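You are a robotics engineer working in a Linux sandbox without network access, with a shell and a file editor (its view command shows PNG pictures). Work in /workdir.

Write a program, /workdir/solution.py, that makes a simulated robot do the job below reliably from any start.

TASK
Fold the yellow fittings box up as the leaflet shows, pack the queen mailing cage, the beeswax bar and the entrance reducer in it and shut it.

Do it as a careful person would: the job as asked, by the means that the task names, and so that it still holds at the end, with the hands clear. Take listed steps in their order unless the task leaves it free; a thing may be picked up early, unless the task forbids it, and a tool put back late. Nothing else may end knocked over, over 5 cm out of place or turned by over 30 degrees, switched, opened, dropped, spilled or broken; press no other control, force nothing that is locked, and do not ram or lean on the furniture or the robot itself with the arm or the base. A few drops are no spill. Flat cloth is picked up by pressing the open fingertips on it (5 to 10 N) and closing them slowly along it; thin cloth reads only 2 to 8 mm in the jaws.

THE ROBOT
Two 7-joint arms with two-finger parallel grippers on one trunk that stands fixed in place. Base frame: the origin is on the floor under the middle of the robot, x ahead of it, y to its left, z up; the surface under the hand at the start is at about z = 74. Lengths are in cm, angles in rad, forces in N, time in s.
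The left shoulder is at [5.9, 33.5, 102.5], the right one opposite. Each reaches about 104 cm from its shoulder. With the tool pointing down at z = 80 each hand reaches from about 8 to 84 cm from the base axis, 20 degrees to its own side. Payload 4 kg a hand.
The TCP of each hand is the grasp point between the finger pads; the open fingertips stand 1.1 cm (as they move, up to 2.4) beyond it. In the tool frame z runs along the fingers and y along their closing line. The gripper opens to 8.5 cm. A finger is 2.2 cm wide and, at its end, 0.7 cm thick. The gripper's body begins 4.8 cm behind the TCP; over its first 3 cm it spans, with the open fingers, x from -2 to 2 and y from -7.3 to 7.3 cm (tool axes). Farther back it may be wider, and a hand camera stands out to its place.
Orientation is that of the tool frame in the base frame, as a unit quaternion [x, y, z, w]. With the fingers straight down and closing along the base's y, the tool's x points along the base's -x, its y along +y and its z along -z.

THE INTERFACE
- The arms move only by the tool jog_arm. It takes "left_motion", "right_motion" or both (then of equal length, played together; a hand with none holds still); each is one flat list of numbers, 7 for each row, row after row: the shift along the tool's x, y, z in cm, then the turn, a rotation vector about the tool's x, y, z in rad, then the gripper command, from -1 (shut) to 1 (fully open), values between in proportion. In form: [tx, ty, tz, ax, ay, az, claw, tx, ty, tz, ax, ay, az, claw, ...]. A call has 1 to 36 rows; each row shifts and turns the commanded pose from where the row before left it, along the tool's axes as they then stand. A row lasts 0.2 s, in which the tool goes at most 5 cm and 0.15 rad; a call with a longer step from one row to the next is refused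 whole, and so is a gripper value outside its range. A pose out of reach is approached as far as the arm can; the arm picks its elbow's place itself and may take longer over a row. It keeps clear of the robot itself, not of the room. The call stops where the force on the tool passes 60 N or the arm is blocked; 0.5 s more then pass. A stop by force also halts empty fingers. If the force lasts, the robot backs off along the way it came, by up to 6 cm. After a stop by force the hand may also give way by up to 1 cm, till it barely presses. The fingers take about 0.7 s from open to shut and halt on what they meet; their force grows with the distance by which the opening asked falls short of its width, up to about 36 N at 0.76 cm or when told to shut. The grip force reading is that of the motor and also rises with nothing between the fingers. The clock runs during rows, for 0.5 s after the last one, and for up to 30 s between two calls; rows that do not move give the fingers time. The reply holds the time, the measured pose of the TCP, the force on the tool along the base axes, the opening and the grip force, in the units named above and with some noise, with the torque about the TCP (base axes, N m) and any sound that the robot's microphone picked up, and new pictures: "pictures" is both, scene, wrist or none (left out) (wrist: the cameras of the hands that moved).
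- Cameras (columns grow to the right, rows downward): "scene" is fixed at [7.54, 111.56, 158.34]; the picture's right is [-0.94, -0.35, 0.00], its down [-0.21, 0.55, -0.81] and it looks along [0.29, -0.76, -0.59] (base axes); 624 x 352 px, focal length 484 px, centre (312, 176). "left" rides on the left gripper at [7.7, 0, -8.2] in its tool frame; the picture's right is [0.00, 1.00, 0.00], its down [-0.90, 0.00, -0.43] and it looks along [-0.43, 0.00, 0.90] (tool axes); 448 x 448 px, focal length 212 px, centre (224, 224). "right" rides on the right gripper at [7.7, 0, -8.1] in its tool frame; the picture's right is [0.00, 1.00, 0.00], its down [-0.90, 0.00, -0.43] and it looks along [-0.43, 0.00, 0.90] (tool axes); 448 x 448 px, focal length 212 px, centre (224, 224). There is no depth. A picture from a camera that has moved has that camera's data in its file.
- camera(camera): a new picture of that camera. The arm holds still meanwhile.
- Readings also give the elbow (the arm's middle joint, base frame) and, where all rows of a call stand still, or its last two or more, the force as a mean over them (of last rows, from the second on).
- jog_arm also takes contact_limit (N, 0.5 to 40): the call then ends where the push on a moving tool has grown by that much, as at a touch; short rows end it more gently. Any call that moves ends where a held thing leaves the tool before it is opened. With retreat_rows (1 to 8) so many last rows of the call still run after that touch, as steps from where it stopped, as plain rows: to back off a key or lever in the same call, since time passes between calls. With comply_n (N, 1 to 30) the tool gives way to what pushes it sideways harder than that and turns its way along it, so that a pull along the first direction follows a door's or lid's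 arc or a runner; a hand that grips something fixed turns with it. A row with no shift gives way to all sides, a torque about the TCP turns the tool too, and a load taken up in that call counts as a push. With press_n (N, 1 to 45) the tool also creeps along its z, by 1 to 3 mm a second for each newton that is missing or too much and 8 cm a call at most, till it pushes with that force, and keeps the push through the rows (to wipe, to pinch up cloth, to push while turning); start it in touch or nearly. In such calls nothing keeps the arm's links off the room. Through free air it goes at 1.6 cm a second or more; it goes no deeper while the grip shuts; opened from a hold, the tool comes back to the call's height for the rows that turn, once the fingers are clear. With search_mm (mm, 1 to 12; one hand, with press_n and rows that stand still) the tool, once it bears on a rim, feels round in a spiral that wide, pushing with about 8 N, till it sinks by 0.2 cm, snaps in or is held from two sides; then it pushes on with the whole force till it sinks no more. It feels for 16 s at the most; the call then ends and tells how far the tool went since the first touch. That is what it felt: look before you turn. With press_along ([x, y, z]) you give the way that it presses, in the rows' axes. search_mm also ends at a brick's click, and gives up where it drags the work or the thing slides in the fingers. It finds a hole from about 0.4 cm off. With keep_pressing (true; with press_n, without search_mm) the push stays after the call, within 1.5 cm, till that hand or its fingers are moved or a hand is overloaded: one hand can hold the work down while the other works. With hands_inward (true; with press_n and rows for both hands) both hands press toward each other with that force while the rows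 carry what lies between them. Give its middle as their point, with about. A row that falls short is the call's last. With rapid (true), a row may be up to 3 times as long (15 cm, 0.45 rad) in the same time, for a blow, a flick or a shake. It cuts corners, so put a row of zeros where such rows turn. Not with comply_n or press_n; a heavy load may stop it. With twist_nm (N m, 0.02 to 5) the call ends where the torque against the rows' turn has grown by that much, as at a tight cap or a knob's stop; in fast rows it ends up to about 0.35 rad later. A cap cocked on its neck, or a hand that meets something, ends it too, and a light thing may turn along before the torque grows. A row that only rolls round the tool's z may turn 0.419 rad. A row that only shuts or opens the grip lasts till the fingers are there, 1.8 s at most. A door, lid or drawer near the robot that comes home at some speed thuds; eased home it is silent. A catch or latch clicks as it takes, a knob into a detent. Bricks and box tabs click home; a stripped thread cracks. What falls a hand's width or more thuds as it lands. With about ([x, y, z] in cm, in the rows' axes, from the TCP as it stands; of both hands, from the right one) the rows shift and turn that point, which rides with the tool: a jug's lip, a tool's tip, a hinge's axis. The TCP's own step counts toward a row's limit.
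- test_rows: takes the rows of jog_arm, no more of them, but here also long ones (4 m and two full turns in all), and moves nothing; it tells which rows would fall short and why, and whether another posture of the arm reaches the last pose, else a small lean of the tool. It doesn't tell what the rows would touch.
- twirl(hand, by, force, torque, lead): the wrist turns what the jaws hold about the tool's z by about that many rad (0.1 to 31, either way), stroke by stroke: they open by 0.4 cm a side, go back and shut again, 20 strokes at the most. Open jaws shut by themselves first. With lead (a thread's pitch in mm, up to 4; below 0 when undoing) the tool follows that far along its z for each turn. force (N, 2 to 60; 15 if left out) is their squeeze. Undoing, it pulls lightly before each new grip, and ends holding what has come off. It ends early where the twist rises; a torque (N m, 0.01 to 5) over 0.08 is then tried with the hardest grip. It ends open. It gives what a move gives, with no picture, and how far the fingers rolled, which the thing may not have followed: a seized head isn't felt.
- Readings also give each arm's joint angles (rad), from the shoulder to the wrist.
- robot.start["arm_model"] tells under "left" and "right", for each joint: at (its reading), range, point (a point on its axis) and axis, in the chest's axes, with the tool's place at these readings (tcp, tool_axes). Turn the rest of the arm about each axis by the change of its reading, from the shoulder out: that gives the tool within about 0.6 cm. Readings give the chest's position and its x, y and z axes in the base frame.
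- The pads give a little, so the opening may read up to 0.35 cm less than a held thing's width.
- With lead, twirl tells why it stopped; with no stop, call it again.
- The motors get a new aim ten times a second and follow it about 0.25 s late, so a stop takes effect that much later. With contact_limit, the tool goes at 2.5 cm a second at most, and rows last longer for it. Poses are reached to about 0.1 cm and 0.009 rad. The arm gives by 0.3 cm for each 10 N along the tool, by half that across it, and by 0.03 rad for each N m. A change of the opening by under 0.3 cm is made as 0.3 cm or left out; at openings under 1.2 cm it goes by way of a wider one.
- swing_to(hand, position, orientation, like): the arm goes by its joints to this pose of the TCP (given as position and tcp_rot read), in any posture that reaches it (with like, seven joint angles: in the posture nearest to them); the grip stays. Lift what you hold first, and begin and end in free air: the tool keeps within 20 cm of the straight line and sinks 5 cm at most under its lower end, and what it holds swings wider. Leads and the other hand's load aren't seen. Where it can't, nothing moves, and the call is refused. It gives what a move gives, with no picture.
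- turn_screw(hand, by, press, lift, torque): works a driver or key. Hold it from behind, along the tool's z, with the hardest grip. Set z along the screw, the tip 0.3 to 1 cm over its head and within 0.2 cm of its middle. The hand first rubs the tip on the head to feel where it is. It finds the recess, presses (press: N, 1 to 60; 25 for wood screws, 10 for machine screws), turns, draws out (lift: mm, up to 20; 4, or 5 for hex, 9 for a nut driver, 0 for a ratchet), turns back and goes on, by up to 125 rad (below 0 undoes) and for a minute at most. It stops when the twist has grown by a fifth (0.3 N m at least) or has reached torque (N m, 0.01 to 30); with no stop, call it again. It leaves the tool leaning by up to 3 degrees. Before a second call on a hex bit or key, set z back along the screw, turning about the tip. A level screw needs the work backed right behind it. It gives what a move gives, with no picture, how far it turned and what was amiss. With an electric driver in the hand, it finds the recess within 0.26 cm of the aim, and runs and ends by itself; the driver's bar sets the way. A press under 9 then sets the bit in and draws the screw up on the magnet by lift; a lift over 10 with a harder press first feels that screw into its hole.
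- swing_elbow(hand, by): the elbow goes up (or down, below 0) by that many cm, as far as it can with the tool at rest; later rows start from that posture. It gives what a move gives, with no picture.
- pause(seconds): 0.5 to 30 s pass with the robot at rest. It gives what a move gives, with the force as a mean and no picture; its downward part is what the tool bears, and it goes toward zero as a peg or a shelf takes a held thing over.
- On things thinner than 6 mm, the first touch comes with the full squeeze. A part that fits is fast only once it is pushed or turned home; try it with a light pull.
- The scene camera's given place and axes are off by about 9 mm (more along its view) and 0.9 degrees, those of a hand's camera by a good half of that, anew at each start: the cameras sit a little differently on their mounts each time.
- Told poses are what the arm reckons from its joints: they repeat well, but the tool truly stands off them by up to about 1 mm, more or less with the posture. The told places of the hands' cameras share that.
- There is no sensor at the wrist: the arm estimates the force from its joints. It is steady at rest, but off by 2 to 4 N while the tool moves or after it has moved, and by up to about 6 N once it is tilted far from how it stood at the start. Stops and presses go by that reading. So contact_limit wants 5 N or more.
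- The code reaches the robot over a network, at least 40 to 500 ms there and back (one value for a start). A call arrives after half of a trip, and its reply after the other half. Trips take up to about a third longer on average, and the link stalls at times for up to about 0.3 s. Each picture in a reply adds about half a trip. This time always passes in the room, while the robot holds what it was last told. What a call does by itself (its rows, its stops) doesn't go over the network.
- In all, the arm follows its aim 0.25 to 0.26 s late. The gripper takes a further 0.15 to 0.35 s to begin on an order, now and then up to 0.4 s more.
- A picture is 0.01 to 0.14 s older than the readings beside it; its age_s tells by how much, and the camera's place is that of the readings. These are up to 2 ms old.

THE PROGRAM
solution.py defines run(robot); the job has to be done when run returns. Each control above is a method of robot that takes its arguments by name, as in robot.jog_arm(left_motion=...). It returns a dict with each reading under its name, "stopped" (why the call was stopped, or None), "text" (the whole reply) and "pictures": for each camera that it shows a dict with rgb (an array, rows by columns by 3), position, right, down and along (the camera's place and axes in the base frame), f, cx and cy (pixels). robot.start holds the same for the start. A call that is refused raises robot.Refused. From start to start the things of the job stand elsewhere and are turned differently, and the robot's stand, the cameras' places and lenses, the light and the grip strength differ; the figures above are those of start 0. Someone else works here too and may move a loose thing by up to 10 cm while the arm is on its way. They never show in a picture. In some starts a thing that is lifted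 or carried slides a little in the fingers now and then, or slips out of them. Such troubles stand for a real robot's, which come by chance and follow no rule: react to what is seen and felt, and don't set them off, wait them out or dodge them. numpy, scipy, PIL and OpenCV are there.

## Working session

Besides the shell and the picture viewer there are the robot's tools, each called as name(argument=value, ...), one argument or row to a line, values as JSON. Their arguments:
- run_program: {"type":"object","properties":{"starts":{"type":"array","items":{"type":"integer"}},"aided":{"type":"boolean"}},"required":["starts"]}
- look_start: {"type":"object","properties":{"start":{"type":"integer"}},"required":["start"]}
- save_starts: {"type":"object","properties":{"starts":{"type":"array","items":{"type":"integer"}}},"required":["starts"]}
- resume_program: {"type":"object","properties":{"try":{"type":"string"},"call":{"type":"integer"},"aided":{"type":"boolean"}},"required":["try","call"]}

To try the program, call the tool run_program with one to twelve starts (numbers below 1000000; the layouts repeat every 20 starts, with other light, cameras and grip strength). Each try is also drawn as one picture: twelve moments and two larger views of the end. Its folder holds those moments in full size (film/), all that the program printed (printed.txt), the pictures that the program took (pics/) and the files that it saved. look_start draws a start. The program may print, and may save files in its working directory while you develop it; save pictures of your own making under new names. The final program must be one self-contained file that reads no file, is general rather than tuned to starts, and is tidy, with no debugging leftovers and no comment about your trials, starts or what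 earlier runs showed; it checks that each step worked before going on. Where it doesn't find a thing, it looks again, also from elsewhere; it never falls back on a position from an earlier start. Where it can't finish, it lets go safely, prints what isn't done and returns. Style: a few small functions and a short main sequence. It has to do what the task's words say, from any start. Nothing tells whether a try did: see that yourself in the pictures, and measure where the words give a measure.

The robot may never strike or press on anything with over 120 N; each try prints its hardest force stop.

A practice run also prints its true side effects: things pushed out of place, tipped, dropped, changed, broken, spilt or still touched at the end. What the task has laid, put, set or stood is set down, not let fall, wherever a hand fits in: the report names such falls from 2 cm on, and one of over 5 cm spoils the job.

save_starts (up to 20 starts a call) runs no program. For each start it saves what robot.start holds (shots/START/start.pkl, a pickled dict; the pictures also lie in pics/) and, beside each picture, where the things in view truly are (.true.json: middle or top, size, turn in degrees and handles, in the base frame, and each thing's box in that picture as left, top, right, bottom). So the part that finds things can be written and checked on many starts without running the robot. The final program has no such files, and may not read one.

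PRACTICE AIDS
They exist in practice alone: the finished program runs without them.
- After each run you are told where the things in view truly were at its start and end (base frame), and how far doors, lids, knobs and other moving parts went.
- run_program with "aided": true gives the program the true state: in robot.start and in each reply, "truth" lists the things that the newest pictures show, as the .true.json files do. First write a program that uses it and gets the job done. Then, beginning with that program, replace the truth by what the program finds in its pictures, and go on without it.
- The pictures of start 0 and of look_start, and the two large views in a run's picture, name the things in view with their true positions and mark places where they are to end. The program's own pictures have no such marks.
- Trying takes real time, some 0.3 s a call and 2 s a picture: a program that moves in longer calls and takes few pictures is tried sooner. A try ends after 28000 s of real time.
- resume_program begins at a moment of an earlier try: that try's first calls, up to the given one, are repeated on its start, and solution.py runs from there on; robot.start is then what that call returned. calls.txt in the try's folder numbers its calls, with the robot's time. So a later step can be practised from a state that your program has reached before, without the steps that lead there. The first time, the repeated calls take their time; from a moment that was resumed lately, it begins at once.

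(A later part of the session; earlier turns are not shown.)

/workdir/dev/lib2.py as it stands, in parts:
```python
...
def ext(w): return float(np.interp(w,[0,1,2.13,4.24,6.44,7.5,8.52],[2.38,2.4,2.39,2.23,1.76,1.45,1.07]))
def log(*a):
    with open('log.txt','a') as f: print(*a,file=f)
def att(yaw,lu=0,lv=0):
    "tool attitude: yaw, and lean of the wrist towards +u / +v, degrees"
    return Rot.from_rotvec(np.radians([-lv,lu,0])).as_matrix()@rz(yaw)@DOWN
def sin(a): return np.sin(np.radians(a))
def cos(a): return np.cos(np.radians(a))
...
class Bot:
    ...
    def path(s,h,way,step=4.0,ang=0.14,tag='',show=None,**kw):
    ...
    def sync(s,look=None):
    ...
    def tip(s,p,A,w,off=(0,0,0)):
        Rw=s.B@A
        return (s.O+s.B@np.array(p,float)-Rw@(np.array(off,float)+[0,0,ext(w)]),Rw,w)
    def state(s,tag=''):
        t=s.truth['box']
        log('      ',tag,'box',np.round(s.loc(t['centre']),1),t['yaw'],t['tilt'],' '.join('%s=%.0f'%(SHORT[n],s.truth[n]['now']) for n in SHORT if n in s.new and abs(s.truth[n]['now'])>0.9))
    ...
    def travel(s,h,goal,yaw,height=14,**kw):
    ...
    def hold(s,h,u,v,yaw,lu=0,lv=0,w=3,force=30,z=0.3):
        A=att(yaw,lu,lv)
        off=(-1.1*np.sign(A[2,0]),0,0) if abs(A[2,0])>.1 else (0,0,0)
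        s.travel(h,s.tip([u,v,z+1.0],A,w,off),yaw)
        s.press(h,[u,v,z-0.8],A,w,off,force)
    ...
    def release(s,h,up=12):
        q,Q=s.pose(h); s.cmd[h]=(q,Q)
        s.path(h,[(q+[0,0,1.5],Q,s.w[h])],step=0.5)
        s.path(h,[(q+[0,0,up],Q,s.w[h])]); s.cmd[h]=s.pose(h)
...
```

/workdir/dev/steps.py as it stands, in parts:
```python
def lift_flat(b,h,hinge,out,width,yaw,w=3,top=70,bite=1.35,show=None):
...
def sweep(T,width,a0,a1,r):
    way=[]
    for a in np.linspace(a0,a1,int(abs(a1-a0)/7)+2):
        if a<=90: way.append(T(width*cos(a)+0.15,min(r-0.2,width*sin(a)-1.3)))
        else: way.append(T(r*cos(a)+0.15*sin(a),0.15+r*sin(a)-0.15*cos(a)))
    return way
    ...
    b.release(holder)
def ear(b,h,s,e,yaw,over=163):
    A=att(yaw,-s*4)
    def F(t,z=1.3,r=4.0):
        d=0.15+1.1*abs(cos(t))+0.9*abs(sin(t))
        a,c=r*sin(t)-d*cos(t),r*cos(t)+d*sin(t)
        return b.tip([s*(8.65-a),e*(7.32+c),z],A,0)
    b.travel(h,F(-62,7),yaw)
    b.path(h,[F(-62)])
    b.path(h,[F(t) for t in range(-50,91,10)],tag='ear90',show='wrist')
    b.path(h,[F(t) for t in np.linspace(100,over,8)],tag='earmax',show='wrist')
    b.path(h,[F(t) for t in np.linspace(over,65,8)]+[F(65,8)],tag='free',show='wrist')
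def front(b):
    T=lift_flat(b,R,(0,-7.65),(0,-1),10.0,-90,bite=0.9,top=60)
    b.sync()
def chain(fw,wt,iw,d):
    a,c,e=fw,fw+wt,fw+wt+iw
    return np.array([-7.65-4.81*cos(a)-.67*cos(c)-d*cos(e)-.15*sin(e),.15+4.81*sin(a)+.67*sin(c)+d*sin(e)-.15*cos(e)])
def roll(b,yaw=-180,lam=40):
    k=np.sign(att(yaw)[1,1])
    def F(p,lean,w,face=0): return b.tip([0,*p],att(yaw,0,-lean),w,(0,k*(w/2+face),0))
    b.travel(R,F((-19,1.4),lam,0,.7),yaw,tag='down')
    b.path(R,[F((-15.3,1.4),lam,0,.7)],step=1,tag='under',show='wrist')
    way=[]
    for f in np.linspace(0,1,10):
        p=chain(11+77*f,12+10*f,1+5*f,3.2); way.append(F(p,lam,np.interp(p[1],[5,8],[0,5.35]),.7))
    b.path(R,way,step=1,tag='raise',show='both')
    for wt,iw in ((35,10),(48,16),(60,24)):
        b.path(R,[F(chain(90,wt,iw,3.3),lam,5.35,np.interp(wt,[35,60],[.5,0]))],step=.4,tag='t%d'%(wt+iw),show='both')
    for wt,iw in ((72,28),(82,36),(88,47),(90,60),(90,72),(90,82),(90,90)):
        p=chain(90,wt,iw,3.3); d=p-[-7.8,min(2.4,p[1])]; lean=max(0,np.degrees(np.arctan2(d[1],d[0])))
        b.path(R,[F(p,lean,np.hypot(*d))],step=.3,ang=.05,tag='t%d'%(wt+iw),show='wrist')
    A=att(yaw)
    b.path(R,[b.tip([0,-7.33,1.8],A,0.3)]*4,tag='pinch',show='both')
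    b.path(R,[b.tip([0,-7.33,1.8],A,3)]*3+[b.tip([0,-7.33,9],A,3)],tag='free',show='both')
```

```bash
cd /workdir; cat > dev/hands.py <<'E'
import numpy as np,sys
from scipy.spatial import cKDTree
sys.path.insert(0,'/workdir/dev')
from lib2 import att,ext,rz,rot
def boxp(x0,x1,y0,y1,z0,z1,s=.5):
    g=[np.linspace(a,b,max(2,int((b-a)/s)+1)) for a,b in((x0,x1),(y0,y1),(z0,z1))]
    return np.stack(np.meshgrid(*g),-1).reshape(-1,3)
def cyl(r,z0,z1):
    a,z=np.meshgrid(np.radians(np.arange(0,360,8)),np.arange(z0,z1+.1,.5)); return np.stack([r*np.cos(a),r*np.sin(a),z],-1).reshape(-1,3)
def hand(w):
    e=ext(w); P={}
    f=[];l=[]
    for k in(-1,1):
        for z in np.arange(e,e-3.9,-.3):
            t=.7+.5*(e-z)/3.9; f.append(boxp(-1.1,1.1,w/2,w/2+t,z,z+1e-3)*[1,k,1])
        ky=np.interp(w,[0,4.2,8.5],[6.1,6.6,7.1]); kz=np.interp(w,[0,4.2,8.5],[-6.4,-7.2,-8.9])
        for z in np.arange(e-3.9,kz-1,-.3):
            y=np.interp(z,[kz-1,kz,e-5.4,e-3.9],[ky-.6,ky,w/2+3.1,w/2+1.3]); y0=np.interp(z,[-5,e-3.9],[0,w/2])
            l.append(boxp(-1.95,1.95,y0,y,z,z+1e-3)*[1,k,1])
    P['finger']=np.vstack(f); P['link']=np.vstack(l)
    P['body']=np.vstack([boxp(-2,2,-4,4,-10,-5),cyl(3.9,-15,-9.5)])
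    P['block']=boxp(-5.3,-3.3,-2,2,-12,-8.3)
    P['cam']=np.vstack([boxp(6.8,9.8,-1.6,1.6,-11.3,-8.3),boxp(3.7,7,-.5,.5,-12,-10.5)])
    P['module']=boxp(3,8,-5.4,5.4,-17.8,-15)
    P['wrist']=cyl(4.6,-36,-15)
    return P
def place(p,A,w,off=(0,0,0)):
    t=np.array(p,float)-A@(np.array(off,float)+[0,0,ext(w)])
    return {k:v@A.T+t for k,v in hand(w).items()}
def gap(a,b,n=2):
    out=[]
    for kb,vb in b.items():
        T=cKDTree(vb)
        for ka,va in a.items(): out.append((round(float(T.query(va)[0].min()),1),ka,kb))
    return sorted(out)[:n]
if __name__=='__main__':
    for ur in (0,3,5.5):
        Rh=place([ur,-7.33,1.8],att(-180),1)
        for ul,yaw,lu,lv,w in ((-6,0,0,35,0),(-6,90,0,45,0),(-6,90,0,60,0),(-6,90,-10,45,0),(-6,60,0,45,0),(-6,0,-10,45,0),(-6,0,-15,25,0)):
            print(ur,(ul,yaw,lu,lv),gap(Rh,place([ul,-7,6],att(yaw,lu,lv),w)))
E
python3 dev/hands.py
```

```text
0 (-6, 0, 0, 35) [(0.1, 'block', 'link'), (0.2, 'block', 'body')]
0 (-6, 90, 0, 45) [(0.1, 'link', 'body'), (0.1, 'link', 'link')]
0 (-6, 90, 0, 60) [(0.1, 'link', 'body'), (0.2, 'link', 'link')]
0 (-6, 90, -10, 45) [(0.5, 'link', 'link'), (0.7, 'body', 'link')]
0 (-6, 60, 0, 45) [(0.1, 'body', 'link'), (0.1, 'link', 'body')]
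0 (-6, 0, -10, 45) [(0.1, 'block', 'link'), (0.8, 'block', 'body')]
0 (-6, 0, -15, 25) [(0.4, 'block', 'link'), (0.7, 'block', 'body')]
3 (-6, 0, 0, 35) [(1.7, 'block', 'body'), (1.8, 'block', 'link')]
3 (-6, 90, 0, 45) [(1.4, 'link', 'link'), (1.5, 'block', 'link')]
3 (-6, 90, 0, 60) [(1.6, 'link', 'link'), (2.8, 'body', 'link')]
3 (-6, 90, -10, 45) [(1.9, 'block', 'link'), (2.6, 'block', 'body')]
3 (-6, 60, 0, 45) [(0.8, 'block', 'link'), (1.5, 'link', 'link')]
3 (-6, 0, -10, 45) [(2.8, 'block', 'link'), (3.3, 'block', 'body')]
3 (-6, 0, -15, 25) [(2.3, 'block', 'block'), (3.3, 'block', 'link')]
5.5 (-6, 0, 0, 35) [(3.0, 'block', 'block'), (4.0, 'body', 'block')]
5.5 (-6, 90, 0, 45) [(2.5, 'block', 'link'), (3.1, 'block', 'body')]
5.5 (-6, 90, 0, 60) [(3.7, 'link', 'link'), (4.0, 'block', 'link')]
5.5 (-6, 90, -10, 45) [(3.6, 'block', 'link'), (4.3, 'block', 'body')]
5.5 (-6, 60, 0, 45) [(2.2, 'block', 'link'), (3.5, 'block', 'body')]
5.5 (-6, 0, -10, 45) [(5.3, 'block', 'link'), (5.5, 'block', 'block')]
5.5 (-6, 0, -15, 25) [(4.3, 'block', 'block'), (5.4, 'wrist', 'block')]
```

```bash
cd /workdir; python3 - <<'E'
s=open('dev/steps.py').read()
i=s.index('def ear(b'); j=s.index('def front(b')
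s=s[:i]+'''def ear(b,h,s,e,yaw,over=163):
    wide=(1.1,0.8) if yaw%180==0 else (0.8,1.1)
    def F(t,z=1.3,r=4.0,lean=10):
        d=0.15+wide[0]*abs(cos(t))+wide[1]*abs(sin(t))
        a,c=r*sin(t)-d*cos(t),r*cos(t)+d*sin(t)
        return b.tip([s*(8.65-a),e*(7.32+c),z],att(yaw,s*lean*cos(t),e*lean*sin(t)),0)
    b.travel(h,F(-62,7),yaw)
    b.path(h,[F(-62)])
    b.path(h,[F(t) for t in range(-50,91,10)],tag='ear90',show='wrist')
    b.path(h,[F(t) for t in np.linspace(100,over,8)],tag='earmax',show='wrist')
    b.path(h,[F(t) for t in np.linspace(over,65,8)]+[F(65,8)],tag='free',show='wrist')
'''+s[j:]
i=s.index('def roll(b')
s=s[:i]+'''def roll(b,yaw=-180,lam=40,u=4.5):
    k=np.sign(att(yaw)[1,1])
    def F(p,lean,w,face=0): return b.tip([u,*p],att(yaw,0,-lean),w,(0,k*(w/2+face),0))
    b.travel(R,F((-19.5,1.4),lam,0,.7),yaw,tag='down')
    b.path(R,[F((-15.3,1.4),lam,0,.7)],step=1,tag='under',show='wrist')
    way=[]
    for f in np.linspace(0,1,10):
        p=chain(11+77*f,12+10*f,1+5*f,3.2); way.append(F(p,lam,np.interp(p[1],[5,8],[0,5.35]),.7))
    b.path(R,way,step=1,tag='raise',show='wrist')
    b.path(R,[F(chain(90,wt,iw,3.3),lam,5.35,np.interp(wt,[35,60],[.5,0])) for wt,iw in ((35,10),(48,16),(60,24))],step=.4,tag='t84',show='wrist')
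    for grp in (((65,35),(65,53)),((66,69),),((68,82),(70,92),(75,97),(80,100))):
        way=[]
        for wt,iw in grp:
            p=chain(90,wt,iw,3.3); d=p-[-7.8,min(2.4,p[1])]; lean=max(0,np.degrees(np.arctan2(d[1],d[0])))
            way.append(F(p,lean,np.hypot(*d)))
        b.path(R,way,step=.3,ang=.05,tag='t%d'%(wt+iw),show='wrist')
    b.path(R,way[-1:]*3,tag='still',show='wrist')
def seat(b,u=-6,lean=60):
    b.release(L,6)
    B=att(90,0,lean); off=(-1.1,0,0)
    b.travel(L,b.tip([u,-7.5,6.6],B,0,off),90,height=10,tag='above',show='both')
    b.path(L,[b.tip([u,-7.5,4.6],B,0,off)],step=.25,contact_limit=6,tag='touch',show='wrist')
    for f in (10,20,30):
        p,Q=b.cmd[L]
        r=b.path(L,[(p,Q,0)]*6,press_n=f,keep_pressing=True,press_along=[float(x) for x in Q.T@[0,0,-1]],tag='press',show='both')
        log([l for l in r['text'].split('\\n') if not l.startswith(('left_','right_','chest','time','left joints','right joints'))][:6])
    b.release(L,6)
'''
open('dev/steps.py','w').write(s)
E
dev/mk <<'E'
def run(robot):
    b=Bot(robot); b.sync(L)
    ear(b,R,-1,-1,0); ear(b,R,1,-1,0); log('MARK',b.n)
    front(b); log('MARK',b.n); roll(b); log('MARK',b.n); seat(b)
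    p,Q=b.cmd[R]
    b.path(R,[(p,Q,3)]*4,tag='free',show='both')
E
grep camera runs/019_start4/calls.txt
```

```text
4 10.4 s camera
23 49.4 s camera
42 85.5 s camera
```

resume_program(
  try="019_start4",
  call=41,
  aided=true,
)

```text
start 4: the program ran to its end; ended at 172 s after 36 calls; force stops 0; side effects: kit box inner is still touched; picture: runs/022_start4/film.png
truly, at the start (base frame, cm): yellow fittings box middle [47.4, 15.6, 74.1], turned -6.0 degrees; queen mailing cage middle [33.2, -6.2, 75.0], turned -26.0 degrees; yellow fittings box inside top [47.5, 15.8, 74.3], turned -6.0 degrees; beeswax bar middle [46.7, -16.1, 74.9], turned -89.0 degrees; entrance reducer middle [60.6, -15.0, 74.9], turned -58.0 degrees; yellow fittings box back wall middle [48.4, 25.6, 74.1], turned to -0.0 degrees (shut 90.0, open 0.0); yellow fittings box right back ear middle [59.4, 24.5, 74.1], turned to 0.0 degrees (shut 90.0, open 0.0); yellow fittings box lid middle [49.4, 35.1, 74.1], turned to 0.0 degrees (shut 90.0, open 0.0); yellow fittings box right lid wing middle [59.4, 34.5, 74.1], turned to 0.0 degrees (shut 90.0, open 0.0); fittings box leaflet middle [75.2, 34.6, 87.3], turned -77.0 degrees; yellow fittings box right side middle [58.5, 14.5, 74.1], turned to 0.0 degrees (shut 90.0, open 0.0); yellow fittings box left back ear middle [37.4, 26.7, 74.1], turned to 0.0 degrees (shut 90.0, open 0.0); yellow fittings box left lid wing middle [39.4, 36.4, 74.1], turned to 0.0 degrees (shut 90.0, open 0.0); yellow fittings box lid flap middle [50.3, 44.2, 74.1], turned to 0.0 degrees (shut 90.0, open 0.0); yellow fittings box inner wall middle [45.9, 0.2, 74.1], turned to 0.0 degrees (shut 90.0, open 0.0); yellow fittings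 box left side middle [36.4, 16.7, 74.1], turned to 0.0 degrees (shut 90.0, open 0.0)
truly, at the end (base frame, cm): yellow fittings box middle [48.1, 15.6, 74.1], turned -5.0 degrees; queen mailing cage middle [33.2, -6.2, 75.0], turned -26.0 degrees; yellow fittings box inside top [48.1, 15.7, 74.3], turned -5.0 degrees; beeswax bar middle [46.7, -16.1, 74.9], turned -89.0 degrees; entrance reducer middle [60.6, -15.0, 74.9], turned -58.0 degrees; yellow fittings box right front ear middle [53.2, 7.7, 76.7], turned to 89.4 degrees (shut 90.0, open 0.0); yellow fittings box wall top middle [47.4, 8.0, 79.2], turned to 47.1 degrees (shut 90.0, open 0.0); yellow fittings box inner wall middle [47.5, 9.5, 77.4], turned to 102.3 degrees (shut 90.0, open 0.0); yellow fittings box front wall middle [47.4, 7.8, 76.6], turned to 87.6 degrees (shut 90.0, open 0.0); yellow fittings box right side middle [56.8, 14.7, 76.6], turned to 87.8 degrees (shut 90.0, open 0.0); yellow fittings box left front ear middle [41.6, 8.8, 76.7], turned to 89.4 degrees (shut 90.0, open 0.0); yellow fittings box left side middle [39.4, 16.4, 76.6], turned to 87.8 degrees (shut 90.0, open 0.0); yellow fittings box back wall middle [49.0, 25.6, 74.1], turned to -0.0 degrees (shut 90.0, open 0.0); yellow fittings box left back ear middle [38.8, 26.0, 76.5], turned to -34.1 degrees (shut 90.0, open 0.0); yellow fittings box lid middle [49.9, 35.1, 74.1], turned to 0.0 degrees (shut 90.0, open 0.0); yellow fittings box right lid wing middle [59.9, 34.5, 74.2], turned to 0.0 degrees (shut 90.0, open 0.0)
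truly, parts that move: yellow fittings box back wall turns from 90 (shut) to 0 (open) degrees: -0 at the start, -0.5 to 0.3 on the way, -0 at the end; yellow fittings box right back ear turns from 90 (shut) to 0 (open) degrees: 0 at the start, -71.6 to 0.1 on the way, -33.3 at the end; yellow fittings box lid turns from 90 (shut) to 0 (open) degrees: 0 at the start, -0.3 to 0.1 on the way, 0 at the end; yellow fittings box right lid wing turns from 90 (shut) to 0 (open) degrees: 0 at the start, 0 to 0 on the way, 0 at the end; yellow fittings box right side turns from 90 (shut) to 0 (open) degrees: 0 at the start, 0 to 159.3 on the way, 87.8 at the end; yellow fittings box left back ear turns from 90 (shut) to 0 (open) degrees: 0 at the start, -73.1 to 0.1 on the way, -34.1 at the end; yellow fittings box left lid wing turns from 90 (shut) to 0 (open) degrees: 0 at the start, 0 to 0 on the way, 0 at the end; yellow fittings box lid flap turns from 90 (shut) to 0 (open) degrees: 0 at the start, 0 to 0 on the way, 0 at the end
```

```bash
cd /workdir; dev/l 135
```

```text
  sync [47.73 15.73 74.  ] -5.7 6
3 ear90 r tip [-4.6  -8.28  1.38] err [ 0.06 -0.    0.08] 0.004 F [ 0.5 -0.9  0.9] w 0.0  elb [ 23.  -8. 131.]
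        box [-0.  -0.   0.1] -6.0 0 nS=87 fS=85 nFE=93 fFE=-34 nBE=-34 fBE=-34
4 earmax r tip [-6.15 -3.9   1.4 ] err [-0.04  0.03  0.11] 0.006 F [ 2.  -0.3  1.3] w 0.0  elb [ 25.  -4. 126.]
        box [-0.  -0.   0.1] -6.0 0 nS=81 fS=85 nFE=159 fFE=-34 nBE=-34 fBE=-34
5 free r tip [ -5.48 -10.18   8.02] err [0.11 0.04 0.02] 0.003 F [ 1.5 -0.2 -0.6] w 0.0  elb [ 18. -10. 136.]
        box [-0.  -0.   0.1] -6.0 0 nS=81 fS=85 nFE=83 nBE=-34 fBE=-34
8 ear90 r tip [ 4.66 -8.23  1.3 ] err [ 0.01  0.03 -0.  ] 0.004 F [ 0.7 -2.6 -0.4] w 0.0  elb [ 44. -27. 120.]
        box [ 0.1 -0.   0.1] -6.0 0 nS=81 fS=86 nFE=83 fFE=95 nBE=-34 fBE=-34
9 earmax r tip [ 6.15 -3.91  1.27] err [ 0.05  0.01 -0.02] 0.005 F [-0.9 -1.1  0.9] w 0.0  elb [ 41. -18. 120.]
        box [ 0.1 -0.   0.1] -6.0 0 nS=81 fS=81 nFE=83 fFE=159 nBE=-34 fBE=-34
10 free r tip [  5.61 -10.29   7.95] err [ 0.02 -0.07 -0.05] 0.005 F [ 1.7 -0.3 -1.3] w 0.0  elb [ 43. -29. 122.]
        box [ 0.1 -0.   0.1] -6.0 0 nS=81 fS=81 nFE=83 fFE=82 nBE=-34 fBE=-34
MARK 10
  TRAVEL off right [ 0.17 -0.05  0.1 ] 0.0029862525387078765 [0.244, 0.89, -0.637, 1.665, 0.684, 0.819, 0.288]
13 table r tip [ -0.21 -19.75   0.06] err [0. 0. 0.] 0.004 F [ 1.4 -1.8  0.4] w 3.0 touch elb [ 38. -25. 129.]
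14 bite r tip [  0.   -18.84   0.05] err [ 0.01 -0.94 -0.01] 0.023 F [ -1.2 -17.1   7.5] w 3.0  elb [ 38. -24. 128.]
15 lift r tip [  0.06 -13.48   8.18] err [ 0.06 -0.   -0.06] 0.004 F [ 2.  -2.1  0.7] w 3.0  elb [ 36. -23. 130.]
        box [0.1 0.1 0.1] -6.0 0 nS=81 fS=81 nFE=83 fFE=82 nBE=-34 fBE=-34 FW=4 WT=8 IW=-2
  sync [47.82 15.8  74.  ] -5.4 6
MARK 16
17 down r tip [  4.5  -20.     0.88] err [ 0.01  0.04 -0.07] 0.003 F [ 0.9 -0.3 -0.7] w 0.0  elb [ 40. -46. 123.]
18 under r tip [  5.35 -17.26   1.1 ] err [ 0.82 -1.4   0.17] 0.019 F [  2.7 -23.3   7. ] w 0.0  elb [ 41. -42. 124.]
        box [0.2 0.5 0.1] -4.0 0 nS=81 fS=81 nFE=83 fFE=82 nBE=-34 fBE=-34 WT=14 IW=4
19 raise r tip [ 4.58 -8.96  6.44] err [ 0.08 -0.05  0.07] 0.003 F [-1.1 -1.7  2.8] w 5.36  elb [ 40. -35. 127.]
        box [0.2 0.5 0.1] -4.0 0 nS=81 fS=81 nFE=87 fFE=87 nBE=-34 fBE=-33 FW=78 WT=31 IW=9
20 t84 r tip [ 4.54 -5.97  4.37] err [ 0.04 -0.11  0.27] 0.008 F [-0.8 -4.3  7.6] w 5.47  elb [ 41. -33. 125.]
        box [0.2 0.4 0.1] -4.0 0 nS=81 fS=81 nFE=100 fFE=99 nBE=-34 fBE=-33 FW=92 WT=48 IW=26
21 t118 r tip [ 4.6  -5.76  3.74] err [0.1  0.15 0.61] 0.011 F [-2.3 -2.5  8.1] w 4.12  elb [ 35. -20. 130.]
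        box [0.2 0.4 0.1] -4.0 0 nS=83 fS=83 nFE=94 fFE=94 nBE=-34 fBE=-33 FW=91 WT=38 IW=74
22 t135 r tip [ 4.64 -5.85  3.6 ] err [0.13 0.31 0.87] 0.020 F [-2.7 -1.5 11.7] w 3.4  elb [ 33. -15. 129.]
        box [0.2 0.4 0.1] -4.0 0 nS=84 fS=84 nFE=93 fFE=93 nBE=-34 fBE=-33 FW=91 WT=38 IW=86
24 t180 r tip [ 4.71 -6.46  2.87] err [0.2  0.81 1.08] 0.023 F [ 2.4  6.8 11. ] w 1.84  elb [ 33. -11. 126.]
        box [0.2 0.4 0.1] -4.0 0 nS=86 fS=86 nFE=90 fFE=90 nBE=-34 fBE=-33 FW=89 WT=44 IW=113
25 still r tip [ 4.7  -6.81  2.5 ] err [0.19 0.49 0.72] 0.010 F [1.5 3.4 7.9] w 1.16  elb [ 32. -10. 126.]
        box [0.3 0.3 0.1] -4.0 0 nS=88 fS=88 nFE=90 fFE=90 nBE=-34 fBE=-33 FW=90 WT=54 IW=120
MARK 25
28 above l tip [-5.99 -8.05  7.51] err [ 0.02  0.   -0.05] 0.009 F [-2.4  2.9  0.8] w 0.0  elb [ 34.  63. 112.]
        box [0.3 0.2 0.1] -5.0 0 nS=88 fS=88 nFE=90 fFE=90 nBE=-34 fBE=-33 FW=90 WT=56 IW=120
29 touch l tip [-5.99 -8.19  6.09] err [0. 0. 0.] 0.007 F [-2.9  3.  -0.6] w 0.0 touch elb [ 34.  63. 111.]
        box [0.3 0.2 0.1] -5.0 0 nS=88 fS=88 nFE=90 fFE=90 nBE=-34 fBE=-33 FW=90 WT=56 IW=120
30 press l tip [-5.97 -8.17  6.05] err [ 0.02  0.03 -0.05] 0.012 F [-1.3  0.6  9.7] w 0.0  elb [ 34.  63. 110.]
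        box [0.3 0.2 0.2] -5.0 0 nS=88 fS=88 nFE=90 fFE=90 nBE=-34 FW=90 WT=56 IW=119
[]
31 press l tip [-5.98 -8.17  6.  ] err [-0.01 -0.   -0.06] 0.017 F [-1.4  1.  19.6] w 0.0  elb [ 34.  64. 110.]
        box [0.3 0.2 0.2] -5.0 0 nS=88 fS=88 nFE=90 fFE=90 nBE=-34 FW=90 WT=59 IW=111
[]
32 press l tip [-5.98 -8.2   6.  ] err [-0.01 -0.02 -0.02] 0.025 F [-1.8  2.5 31.7] w 0.0  elb [ 34.  64. 110.]
        box [0.3 0.2 0.2] -5.0 0 nS=88 fS=88 nFE=90 fFE=90 nBE=-34 FW=90 WT=60 IW=117
[]
35 free r tip [ 4.6  -7.06  2.32] err [0.1  0.26 0.46] 0.005 F [-0.4  0.1  1. ] w 3.04  elb [ 32. -11. 126.]
        box [ 0.3 -0.2  0.1] -5.0 0 nS=88 fS=88 nFE=89 fFE=89 nBE=-34 FW=88 WT=47 IW=102
```

```bash
cd /workdir; python3 - <<'E'
import sys; sys.path.insert(0,'dev')
from hands import *
for ur in (4.5,5.5):
    Rh=place([ur,-7.33,1.8],att(-180),1)
    for ul,yaw,lu,lv,w in ((-6,0,0,20,0),(-6,0,-10,20,0),(-6,90,0,20,0),(-6,90,-12,20,0),(-6,0,-15,10,0),(-6,0,-20,15,0)):
        print(ur,(ul,yaw,lu,lv),gap(Rh,place([ul,-7,5.3],att(yaw,lu,lv),w)))
E
python3 - <<'E'
s=open('/workdir/dev/steps.py').read()
i=s.index('def seat(b')
s=s[:i]+'''def seat(b,u=-6):
    b.release(L,6)
    B=att(0,-14,12); off=(1.1,0,0)
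    b.travel(L,b.tip([u,-7.0,6.6],B,0,off),0,height=10,tag='above',show='both')
    b.path(L,[b.tip([u,-7.0,4.6],B,0,off)],step=.25,contact_limit=6,tag='touch',show='wrist')
    for f in (8,14,20,30):
        p,Q=b.cmd[L]
        r=b.path(L,[(p,Q,0)]*6,press_n=f,keep_pressing=True,press_along=[float(x) for x in Q.T@[0,0,-1]],tag='press',show='both')
        log([l for l in r['text'].split('\\n') if not l.startswith(('left_','right_','chest','time','left joints','right joints'))][:6])
    b.release(L,6)
'''
open('/workdir/dev/steps.py','w').write(s)
E
dev/mk <<'E'
def run(robot):
    b=Bot(robot); b.sync(R)
    roll(b); log('MARK',b.n); seat(b)
    p,Q=b.cmd[R]
    b.path(R,[(p,Q,3)]*4,tag='free',show='both')
E
```

```text
4.5 (-6, 0, 0, 20) [(0.2, 'block', 'block'), (1.5, 'wrist', 'block')]
4.5 (-6, 0, -10, 20) [(2.0, 'block', 'block'), (3.5, 'wrist', 'block')]
4.5 (-6, 90, 0, 20) [(0.2, 'block', 'link'), (0.5, 'wrist', 'module')]
4.5 (-6, 90, -12, 20) [(1.2, 'block', 'link'), (2.8, 'block', 'body')]
4.5 (-6, 0, -15, 10) [(2.9, 'block', 'block'), (4.0, 'wrist', 'block')]
4.5 (-6, 0, -20, 15) [(4.0, 'block', 'block'), (5.1, 'wrist', 'block')]
5.5 (-6, 0, 0, 20) [(0.9, 'block', 'block'), (2.4, 'wrist', 'block')]
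5.5 (-6, 0, -10, 20) [(2.9, 'block', 'block'), (4.4, 'wrist', 'block')]
5.5 (-6, 90, 0, 20) [(0.2, 'block', 'link'), (1.5, 'wrist', 'module')]
5.5 (-6, 90, -12, 20) [(2.1, 'block', 'link'), (3.7, 'body', 'link')]
5.5 (-6, 0, -15, 10) [(3.9, 'block', 'block'), (5.0, 'wrist', 'block')]
5.5 (-6, 0, -20, 15) [(5.0, 'block', 'block'), (6.0, 'wrist', 'block')]
```

resume_program(
  try="019_start4",
  call=57,
  aided=true,
)

```text
start 4: the program ran to its end; ended at 167 s after 21 calls; force stops 0; side effects: kit box inner is still touched; picture: runs/023_start4/film.png
truly, at the start (base frame, cm): yellow fittings box middle [47.4, 15.6, 74.1], turned -6.0 degrees; queen mailing cage middle [33.2, -6.2, 75.0], turned -26.0 degrees; yellow fittings box inside top [47.5, 15.8, 74.3], turned -6.0 degrees; beeswax bar middle [46.7, -16.1, 74.9], turned -89.0 degrees; entrance reducer middle [60.6, -15.0, 74.9], turned -58.0 degrees; yellow fittings box back wall middle [48.4, 25.6, 74.1], turned to -0.0 degrees (shut 90.0, open 0.0); yellow fittings box right back ear middle [59.4, 24.5, 74.1], turned to 0.0 degrees (shut 90.0, open 0.0); yellow fittings box lid middle [49.4, 35.1, 74.1], turned to 0.0 degrees (shut 90.0, open 0.0); yellow fittings box right lid wing middle [59.4, 34.5, 74.1], turned to 0.0 degrees (shut 90.0, open 0.0); fittings box leaflet middle [75.2, 34.6, 87.3], turned -77.0 degrees; yellow fittings box right side middle [58.5, 14.5, 74.1], turned to 0.0 degrees (shut 90.0, open 0.0); yellow fittings box left back ear middle [37.4, 26.7, 74.1], turned to 0.0 degrees (shut 90.0, open 0.0); yellow fittings box left lid wing middle [39.4, 36.4, 74.1], turned to 0.0 degrees (shut 90.0, open 0.0); yellow fittings box lid flap middle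 [50.3, 44.2, 74.1], turned to 0.0 degrees (shut 90.0, open 0.0); yellow fittings box inner wall middle [45.9, 0.2, 74.1], turned to 0.0 degrees (shut 90.0, open 0.0); yellow fittings box left side middle [36.4, 16.7, 74.1], turned to 0.0 degrees (shut 90.0, open 0.0)
truly, at the end (base frame, cm): yellow fittings box middle [48.4, 15.8, 74.1], turned -3.0 degrees; queen mailing cage middle [33.2, -6.2, 75.0], turned -26.0 degrees; yellow fittings box inside top [48.4, 15.9, 74.3], turned -3.0 degrees; beeswax bar middle [46.7, -16.1, 74.9], turned -89.0 degrees; entrance reducer middle [60.6, -15.0, 74.9], turned -58.0 degrees; yellow fittings box right front ear middle [53.8, 8.1, 76.6], turned to 89.4 degrees (shut 90.0, open 0.0); yellow fittings box wall top middle [47.9, 8.2, 79.2], turned to 56.8 degrees (shut 90.0, open 0.0); yellow fittings box inner wall middle [48.0, 9.6, 77.3], turned to 96.0 degrees (shut 90.0, open 0.0); yellow fittings box front wall middle [47.9, 8.0, 76.6], turned to 87.6 degrees (shut 90.0, open 0.0); yellow fittings box right side middle [57.1, 15.2, 76.6], turned to 88.2 degrees (shut 90.0, open 0.0); yellow fittings box left side middle [39.7, 16.3, 76.6], turned to 88.2 degrees (shut 90.0, open 0.0); yellow fittings box right back ear middle [59.2, 24.7, 76.5], turned to -33.5 degrees (shut 90.0, open 0.0); yellow fittings box back wall middle [49.0, 25.8, 74.2], turned to 0.0 degrees (shut 90.0, open 0.0); yellow fittings box lid middle [49.6, 35.4, 74.2], turned to -0.0 degrees (shut 90.0, open 0.0); yellow fittings box right lid wing middle [59.6, 35.1, 74.2], turned to 0.0 degrees (shut 90.0, open 0.0); yellow fittings box left lid wing middle [39.6, 36.3, 74.2], turned to 0.0 degrees (shut 90.0, open 0.0)
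truly, parts that move: yellow fittings box back wall turns from 90 (shut) to 0 (open) degrees: -0 at the start, -0.8 to 0.6 on the way, 0 at the end; yellow fittings box right back ear turns from 90 (shut) to 0 (open) degrees: 0 at the start, -33.8 to 0 on the way, -33.5 at the end; yellow fittings box lid turns from 90 (shut) to 0 (open) degrees: 0 at the start, -0.6 to 0.1 on the way, -0 at the end; yellow fittings box right lid wing turns from 90 (shut) to 0 (open) degrees: 0 at the start, 0 to 0 on the way, 0 at the end; yellow fittings box right side turns from 90 (shut) to 0 (open) degrees: 0 at the start, 0 to 90.7 on the way, 88.2 at the end; yellow fittings box left back ear turns from 90 (shut) to 0 (open) degrees: 0 at the start, -34.3 to 0 on the way, -34.2 at the end; yellow fittings box left lid wing turns from 90 (shut) to 0 (open) degrees: 0 at the start, 0 to 0 on the way, 0 at the end; yellow fittings box lid flap turns from 90 (shut) to 0 (open) degrees: 0 at the start, 0 to 0 on the way, 0 at the end
```

```bash
cd /workdir; dev/l 135
```

```text
  sync [48.42 16.04 74.  ] -3.6 6
1 down r tip [  4.53 -20.12   0.86] err [ 0.03 -0.07 -0.08] 0.005 F [ 1.3 -0.2  0.6] w 0.0  elb [ 35.  -9. 122.]
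2 under r tip [  4.54 -15.81   0.93] err [ 0.03  0.04 -0.01] 0.006 F [ 1.8 -1.3  0. ] w 0.0  elb [ 33.  -7. 122.]
        box [-0.  -0.   0.1] -4.0 0 nS=81 fS=81 nFE=90 fFE=75 nBE=-34 fBE=-34 FW=19 WT=12 IW=1
3 raise r tip [ 4.53 -8.91  6.35] err [0.03 0.   0.  ] 0.006 F [ 1.8 -1.5  1.2] w 5.32  elb [ 28.  -5. 125.]
        box [-0.  -0.   0.1] -4.0 0 nS=81 fS=81 nFE=90 fFE=89 nBE=-34 fBE=-34 FW=88 WT=20 IW=6
4 t84 r tip [ 4.55 -5.96  4.46] err [ 0.04 -0.08  0.35] 0.005 F [-2.  -3.9  7.3] w 5.57  elb [ 28.  -4. 124.]
        box [-0.  -0.   0.1] -4.0 0 nS=81 fS=81 nFE=107 fFE=107 nBE=-34 fBE=-34 FW=93 WT=59 IW=13
5 t118 r tip [ 4.57 -5.74  4.29] err [0.06 0.18 1.1 ] 0.017 F [-3.5 -2.4 15.5] w 4.48  elb [ 24.  -1. 123.]
        box [-0.  -0.   0.1] -4.0 0 nS=84 fS=84 nFE=106 fFE=105 nBE=-34 fBE=-34 FW=92 WT=51 IW=44
7 t135 r tip [ 4.54 -6.21  2.96] err [ 0.04 -0.01  0.26] 0.002 F [ 0.3 -2.4  4.9] w 3.19  elb [ 23.   1. 120.]
        box [-0.  -0.   0.1] -4.0 0 nS=86 fS=86 nFE=93 fFE=93 nBE=-34 fBE=-34 FW=91 WT=56 IW=74
8 t180 r tip [ 4.57 -7.25  2.23] err [0.06 0.07 0.45] 0.005 F [-0.6 -4.1  6.6] w 1.2  elb [ 22.   3. 117.]
        box [-0.  -0.   0.1] -4.0 0 nS=88 fS=88 nFE=90 fFE=90 nBE=-34 fBE=-34 FW=90 WT=63 IW=111
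9 still r tip [ 4.57 -7.27  2.09] err [0.06 0.05 0.31] 0.005 F [-0.5 -3.3  5.4] w 1.16  elb [ 22.   3. 117.]
        box [-0.  -0.   0.1] -4.0 0 nS=88 fS=88 nFE=90 fFE=90 nBE=-34 fBE=-34 FW=90 WT=60 IW=115
MARK 9
12 above l tip [-5.06 -7.02  6.86] err [-0.12 -0.04 -0.  ] 0.007 F [-0.5  2.8  0.1] w 0.0  elb [ 30.  35. 137.]
        box [-0.  -0.   0.1] -4.0 0 nS=88 fS=88 fFE=90 fBE=-34 FW=90 WT=60 IW=115
13 touch l tip [-4.99 -7.03  5.65] err [0. 0. 0.] 0.006 F [-3.2  0.3  0.6] w 0.0 touch elb [ 30.  34. 137.]
        box [-0.  -0.   0.1] -3.0 0 nS=88 fS=88 nFE=90 fFE=90 fBE=-34 FW=90 WT=60 IW=115
14 press l tip [-4.89 -6.98  5.49] err [ 0.1   0.06 -0.16] 0.006 F [-2.9  0.   8.5] w 0.0  elb [ 30.  34. 137.]
        box [-0.  -0.   0.2] -3.0 0 nS=88 fS=88 nFE=90 fFE=90 fBE=-34 FW=90 WT=60 IW=115
[]
15 press l tip [-4.89 -6.99  5.44] err [ 0.    0.   -0.05] 0.008 F [-3.7  1.3 13.5] w 0.0  elb [ 30.  34. 137.]
        box [-0.  -0.   0.2] -3.0 0 nS=88 fS=88 nFE=90 fFE=90 fBE=-34 FW=90 WT=63 IW=113
[]
16 press l tip [-4.91 -6.99  5.38] err [-0.03 -0.   -0.07] 0.008 F [-4.2  2.2 18.8] w 0.0  elb [ 30.  34. 137.]
        box [-0.  -0.   0.2] -3.0 0 nS=88 fS=88 fFE=90 fBE=-34 FW=90 WT=70 IW=107
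[]
17 press l tip [-4.91 -7.02  5.37] err [ 0.   -0.02 -0.01] 0.010 F [-5.5  4.  31.8] w 0.0  elb [ 30.  33. 137.]
        box [-0.  -0.   0.2] -3.0 1 nS=88 fS=88 fFE=90 fBE=-34 FW=90 WT=70 IW=107
[]
20 free r tip [ 4.58 -7.24  2.17] err [0.07 0.08 0.31] 0.004 F [-0.2 -0.7  1.7] w 3.04  elb [ 23.   3. 117.]
        box [-0.  -0.2  0.1] -3.0 0 nS=88 fS=88 fFE=89 fBE=-34 FW=88 WT=57 IW=96
```

```bash
cd /workdir; tail -9 runs/023_start4/calls.txt | tr '\n' ';'; dev/mk <<'E'
def txt(r): log([l for l in r['text'].split('\n') if not l.startswith(('left_','right_','chest','time','left joints','right joints'))][:6])
def run(robot):
    b=Bot(robot); b.sync(R); b.state()
    p,Q=b.cmd[R]
    txt(b.path(R,[(p,Q,0.3)]*6,tag='tight',show='both'))
    q,B=b.cmd[L]
    txt(b.path(L,[(q,B,0)]*6,press_n=35,keep_pressing=True,press_along=[float(x) for x in B.T@[0,0,-1]],tag='press',show='both'))
    txt(b.path(R,[(p,Q,1.5)]*6,tag='loose',show='both'))
    b.release(L,6)
    txt(b.path(R,[(p,Q,3)]*4,tag='free',show='both'))
E
```

```text
70 153.2 s jog_arm;71 155.4 s jog_arm;72 157.2 s jog_arm;73 159.1 s jog_arm;74 161.1 s jog_arm;75 162.9 s jog_arm;76 164.2 s jog_arm;77 165.2 s jog_arm;78 167.3 s jog_arm;
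```

resume_program(
  try="023_start4",
  call=74,
  aided=true,
)

```text
start 4: the program ran to its end; ended at 172 s after 7 calls; force stops 0; side effects: none; picture: runs/024_start4/film.png
truly, at the start (base frame, cm): yellow fittings box middle [47.4, 15.6, 74.1], turned -6.0 degrees; queen mailing cage middle [33.2, -6.2, 75.0], turned -26.0 degrees; yellow fittings box inside top [47.5, 15.8, 74.3], turned -6.0 degrees; beeswax bar middle [46.7, -16.1, 74.9], turned -89.0 degrees; entrance reducer middle [60.6, -15.0, 74.9], turned -58.0 degrees; yellow fittings box back wall middle [48.4, 25.6, 74.1], turned to -0.0 degrees (shut 90.0, open 0.0); yellow fittings box right back ear middle [59.4, 24.5, 74.1], turned to 0.0 degrees (shut 90.0, open 0.0); yellow fittings box lid middle [49.4, 35.1, 74.1], turned to 0.0 degrees (shut 90.0, open 0.0); yellow fittings box right lid wing middle [59.4, 34.5, 74.1], turned to 0.0 degrees (shut 90.0, open 0.0); fittings box leaflet middle [75.2, 34.6, 87.3], turned -77.0 degrees; yellow fittings box right side middle [58.5, 14.5, 74.1], turned to 0.0 degrees (shut 90.0, open 0.0); yellow fittings box left back ear middle [37.4, 26.7, 74.1], turned to 0.0 degrees (shut 90.0, open 0.0); yellow fittings box left lid wing middle [39.4, 36.4, 74.1], turned to 0.0 degrees (shut 90.0, open 0.0); yellow fittings box lid flap middle [50.3, 44.2, 74.1], turned to 0.0 degrees (shut 90.0, open 0.0); yellow fittings box inner wall middle [45.9, 0.2, 74.1], turned to 0.0 degrees (shut 90.0, open 0.0); yellow fittings box left side middle [36.4, 16.7, 74.1], turned to 0.0 degrees (shut 90.0, open 0.0)
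truly, at the end (base frame, cm): yellow fittings box middle [47.9, 15.7, 74.2], turned 0.0 degrees; queen mailing cage middle [33.2, -6.2, 75.0], turned -26.0 degrees; yellow fittings box inside top [47.9, 15.9, 74.3], turned 0.0 degrees; beeswax bar middle [46.7, -16.1, 74.9], turned -89.0 degrees; entrance reducer middle [60.6, -15.0, 74.9], turned -58.0 degrees; yellow fittings box right front ear middle [53.7, 8.4, 76.6], turned to 89.6 degrees (shut 90.0, open 0.0); yellow fittings box wall top middle [48.0, 8.3, 78.9], turned to 91.8 degrees (shut 90.0, open 0.0); yellow fittings box inner wall middle [48.0, 8.7, 76.6], turned to 87.4 degrees (shut 90.0, open 0.0); yellow fittings box front wall middle [48.0, 8.0, 76.6], turned to 89.4 degrees (shut 90.0, open 0.0); yellow fittings box right side middle [56.6, 15.7, 76.6], turned to 89.6 degrees (shut 90.0, open 0.0); yellow fittings box left side middle [39.3, 15.7, 76.6], turned to 89.6 degrees (shut 90.0, open 0.0); yellow fittings box right back ear middle [58.1, 25.3, 76.5], turned to -33.5 degrees (shut 90.0, open 0.0); yellow fittings box back wall middle [47.9, 25.8, 74.2], turned to -0.1 degrees (shut 90.0, open 0.0); yellow fittings box lid middle [47.9, 35.3, 74.1], turned to 0.1 degrees (shut 90.0, open 0.0); yellow fittings box right lid wing middle [57.9, 35.7, 74.2], turned to 0.0 degrees (shut 90.0, open 0.0); yellow fittings box left lid wing middle [37.9, 35.6, 74.2], turned to 0.0 degrees (shut 90.0, open 0.0)
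truly, parts that move: yellow fittings box back wall turns from 90 (shut) to 0 (open) degrees: -0 at the start, -1.3 to 0.6 on the way, -0.1 at the end; yellow fittings box right back ear turns from 90 (shut) to 0 (open) degrees: 0 at the start, -33.7 to 0 on the way, -33.5 at the end; yellow fittings box lid turns from 90 (shut) to 0 (open) degrees: 0 at the start, -0.6 to 0.1 on the way, 0.1 at the end; yellow fittings box right lid wing turns from 90 (shut) to 0 (open) degrees: 0 at the start, 0 to 0 on the way, 0 at the end; yellow fittings box right side turns from 90 (shut) to 0 (open) degrees: 0 at the start, 0 to 89.6 on the way, 89.6 at the end; yellow fittings box left back ear turns from 90 (shut) to 0 (open) degrees: 0 at the start, -34.2 to 0 on the way, -34.2 at the end; yellow fittings box left lid wing turns from 90 (shut) to 0 (open) degrees: 0 at the start, 0 to 0 on the way, 0 at the end; yellow fittings box lid flap turns from 90 (shut) to 0 (open) degrees: 0 at the start, 0 to 0 on the way, 0 at the end
```

```bash
cd /workdir; dev/l 135
```

```text
  sync [48.4  16.03 74.  ] -3.2 6
        box [ 0.  -0.   0.2] -3.0 0 nS=88 fS=88 fFE=90 fBE=-34 FW=90 WT=70 IW=107
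1 tight r tip [ 4.53 -7.35  2.  ] err [ 0.01 -0.03  0.  ] 0.000 F [ 0.7 -3.7 -0.4] w 0.97  elb [ 22.   3. 117.]
        box [ 0.  -0.   0.2] -3.0 0 nS=88 fS=88 fFE=90 fBE=-34 FW=90 WT=71 IW=110
[]
   TEXT ['heard: click, click']
2 press l tip [-4.93 -6.91  5.23] err [ 0.01  0.02 -0.12] 0.005 F [-3.9  5.2 33.8] w 0.0  elb [ 30.  33. 137.]
        box [ 0.  -0.   0.2] -3.0 1 nS=89 fS=89 fFE=90 fBE=-34 FW=90 WT=81 IW=99 BW=-1
['heard: click, click']
3 loose r tip [ 4.49 -7.25  2.03] err [-0.02  0.07  0.03] 0.002 F [-0.6 -2.8 -1.3] w 1.48  elb [ 22.   3. 117.]
        box [ 0.  -0.   0.4] -3.0 2 nS=90 fS=90 fFE=90 fBE=-34 FW=90 WT=93 IW=88 BW=-1
[]
6 free r tip [ 4.57 -7.26  2.08] err [0.06 0.05 0.01] 0.002 F [ 0.3  0.  -0.9] w 2.96  elb [ 22.   3. 117.]
        box [-0.5 -0.4  0.2] 0.0 0 nS=90 fS=90 fFE=90 fBE=-34 FW=89 WT=92 IW=87
[]
```

```bash
cd /workdir; cat >> dev/steps.py <<'E'
def txt(r): log([l for l in r['text'].split('\n') if not l.startswith(('left_','right_','chest','time','left joints','right joints'))][:6])
def clamp(b,u=0,yaw=-180):
    A=att(yaw)
    b.travel(R,b.tip([u,-7.32,7],A,3.5),yaw,height=9)
    b.path(R,[b.tip([u,-7.32,2.2],A,3.5)],step=2)
    b.path(R,[b.tip([u,-7.32,2.2],A,0)]*5,tag='clamp',show='wrist')
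def unclamp(b):
    p,Q=b.cmd[R]
    b.path(R,[(p,Q,3.5)]*4+[(p+[0,0,8],Q,3.5)])
def crease(b,hinge,out,yaw,width=3.9,times=1):
    T=lift_flat(b,L,hinge,out,width,yaw,bite=1.2)
    b.sync()
    b.path(L,[T(width+1.5,0.7)])
    b.path(L,sweep(T,width,25,170,3.1)+[T(-3.2,.3),T(-3.2,-.1)],tag='over',show='wrist')
    for k in range(times-1):
        b.path(L,sweep(T,width,175,90,3.1),show='wrist')
        b.path(L,sweep(T,width,90,170,3.1)+[T(-3.2,.3),T(-3.2,-.1)],tag='over',show='wrist')
    b.path(L,sweep(T,width,175,75,3.1)+[T(2.5,3),T(2.5,8)],show='both')
E
dev/mk <<'E'
def run(robot):
    b=Bot(robot); b.sync(R); b.state()
    b.travel(L,b.tip([0,12,14],att(270),0),270)
    p,Q=b.cmd[R]; b.path(R,[(p+[0,0,6],Q,3.5)]); b.sync(R)
    clamp(b); b.sync()
    ear(b,L,-1,1,270); ear(b,L,1,1,270); log('MARK',b.n)
    b.travel(L,b.tip([0,32,12],att(270),3),270)
    unclamp(b)
    b.hold(R,-3,16.5,-90,0,-30,w=4.5); b.sync(R)
    crease(b,(0,26.75),(0,1),270,times=2)
    crease(b,(8.2,20.3),(1,0),180)
    b.travel(L,b.tip([0,32,12],att(0),3),0)
    b.release(R,3); b.hold(R,3,16.5,-90,0,-30,w=4.5); b.sync(R)
    crease(b,(-8.2,20.3),(-1,0),0)
    b.travel(L,b.tip([0,36,12],att(90),3),90)
    b.release(R,6); b.sync(L); b.state()
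E
```

```text
(no output)
```

resume_program(
  try="024_start4",
  call=81,
  aided=true,
)

```text
start 4: the program ran to its end; ended at 322 s after 66 calls; force stops 0; side effects: none; picture: runs/025_start4/film.png
truly, at the start (base frame, cm): yellow fittings box middle [47.4, 15.6, 74.1], turned -6.0 degrees; queen mailing cage middle [33.2, -6.2, 75.0], turned -26.0 degrees; yellow fittings box inside top [47.5, 15.8, 74.3], turned -6.0 degrees; beeswax bar middle [46.7, -16.1, 74.9], turned -89.0 degrees; entrance reducer middle [60.6, -15.0, 74.9], turned -58.0 degrees; yellow fittings box back wall middle [48.4, 25.6, 74.1], turned to -0.0 degrees (shut 90.0, open 0.0); yellow fittings box right back ear middle [59.4, 24.5, 74.1], turned to 0.0 degrees (shut 90.0, open 0.0); yellow fittings box lid middle [49.4, 35.1, 74.1], turned to 0.0 degrees (shut 90.0, open 0.0); yellow fittings box right lid wing middle [59.4, 34.5, 74.1], turned to 0.0 degrees (shut 90.0, open 0.0); fittings box leaflet middle [75.2, 34.6, 87.3], turned -77.0 degrees; yellow fittings box right side middle [58.5, 14.5, 74.1], turned to 0.0 degrees (shut 90.0, open 0.0); yellow fittings box left back ear middle [37.4, 26.7, 74.1], turned to 0.0 degrees (shut 90.0, open 0.0); yellow fittings box left lid wing middle [39.4, 36.4, 74.1], turned to 0.0 degrees (shut 90.0, open 0.0); yellow fittings box lid flap middle [50.3, 44.2, 74.1], turned to 0.0 degrees (shut 90.0, open 0.0); yellow fittings box inner wall middle [45.9, 0.2, 74.1], turned to 0.0 degrees (shut 90.0, open 0.0); yellow fittings box left side middle [36.4, 16.7, 74.1], turned to 0.0 degrees (shut 90.0, open 0.0)
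truly, at the end (base frame, cm): yellow fittings box middle [48.5, 15.9, 74.2], turned 0.0 degrees; queen mailing cage middle [33.2, -6.2, 75.0], turned -26.0 degrees; yellow fittings box inside top [48.5, 16.1, 74.3], turned 0.0 degrees; beeswax bar middle [46.7, -16.1, 74.9], turned -89.0 degrees; entrance reducer middle [60.6, -15.0, 74.9], turned -58.0 degrees; yellow fittings box lid middle [48.5, 35.5, 74.2], turned to 0.0 degrees (shut 90.0, open 0.0); yellow fittings box back wall middle [48.5, 26.0, 74.1], turned to -0.0 degrees (shut 90.0, open 0.0); yellow fittings box right lid wing middle [58.6, 35.8, 74.2], turned to 0.5 degrees (shut 90.0, open 0.0); yellow fittings box right back ear middle [54.5, 23.5, 76.6], turned to 84.7 degrees (shut 90.0, open 0.0); yellow fittings box lid flap middle [48.5, 42.4, 76.1], turned to 96.6 degrees (shut 90.0, open 0.0); yellow fittings box left lid wing middle [40.4, 35.8, 76.0], turned to 91.6 degrees (shut 90.0, open 0.0); yellow fittings box left back ear middle [42.5, 23.5, 76.6], turned to 84.3 degrees (shut 90.0, open 0.0); yellow fittings box right side middle [57.2, 15.9, 76.6], turned to 89.4 degrees (shut 90.0, open 0.0); yellow fittings box left side middle [39.8, 15.9, 76.6], turned to 89.4 degrees (shut 90.0, open 0.0); fittings box leaflet middle [75.7, 34.7, 87.3], turned -77.0 degrees; yellow fittings box wall top middle [48.5, 8.6, 79.0], turned to 89.8 degrees (shut 90.0, open 0.0)
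truly, parts that move: yellow fittings box back wall turns from 90 (shut) to 0 (open) degrees: -0 at the start, -1.3 to 0.1 on the way, -0 at the end; yellow fittings box right back ear turns from 90 (shut) to 0 (open) degrees: 0 at the start, -33.5 to 163.7 on the way, 84.7 at the end; yellow fittings box lid turns from 90 (shut) to 0 (open) degrees: 0 at the start, -0.3 to 0.2 on the way, 0 at the end; yellow fittings box right lid wing turns from 90 (shut) to 0 (open) degrees: 0 at the start, 0 to 0.5 on the way, 0.5 at the end; yellow fittings box right side turns from 90 (shut) to 0 (open) degrees: 0 at the start, 0 to 89.6 on the way, 89.4 at the end; yellow fittings box left back ear turns from 90 (shut) to 0 (open) degrees: 0 at the start, -34.2 to 163.3 on the way, 84.3 at the end; yellow fittings box left lid wing turns from 90 (shut) to 0 (open) degrees: 0 at the start, 0 to 172 on the way, 91.6 at the end; yellow fittings box lid flap turns from 90 (shut) to 0 (open) degrees: 0 at the start, 0 to 172 on the way, 96.6 at the end
```

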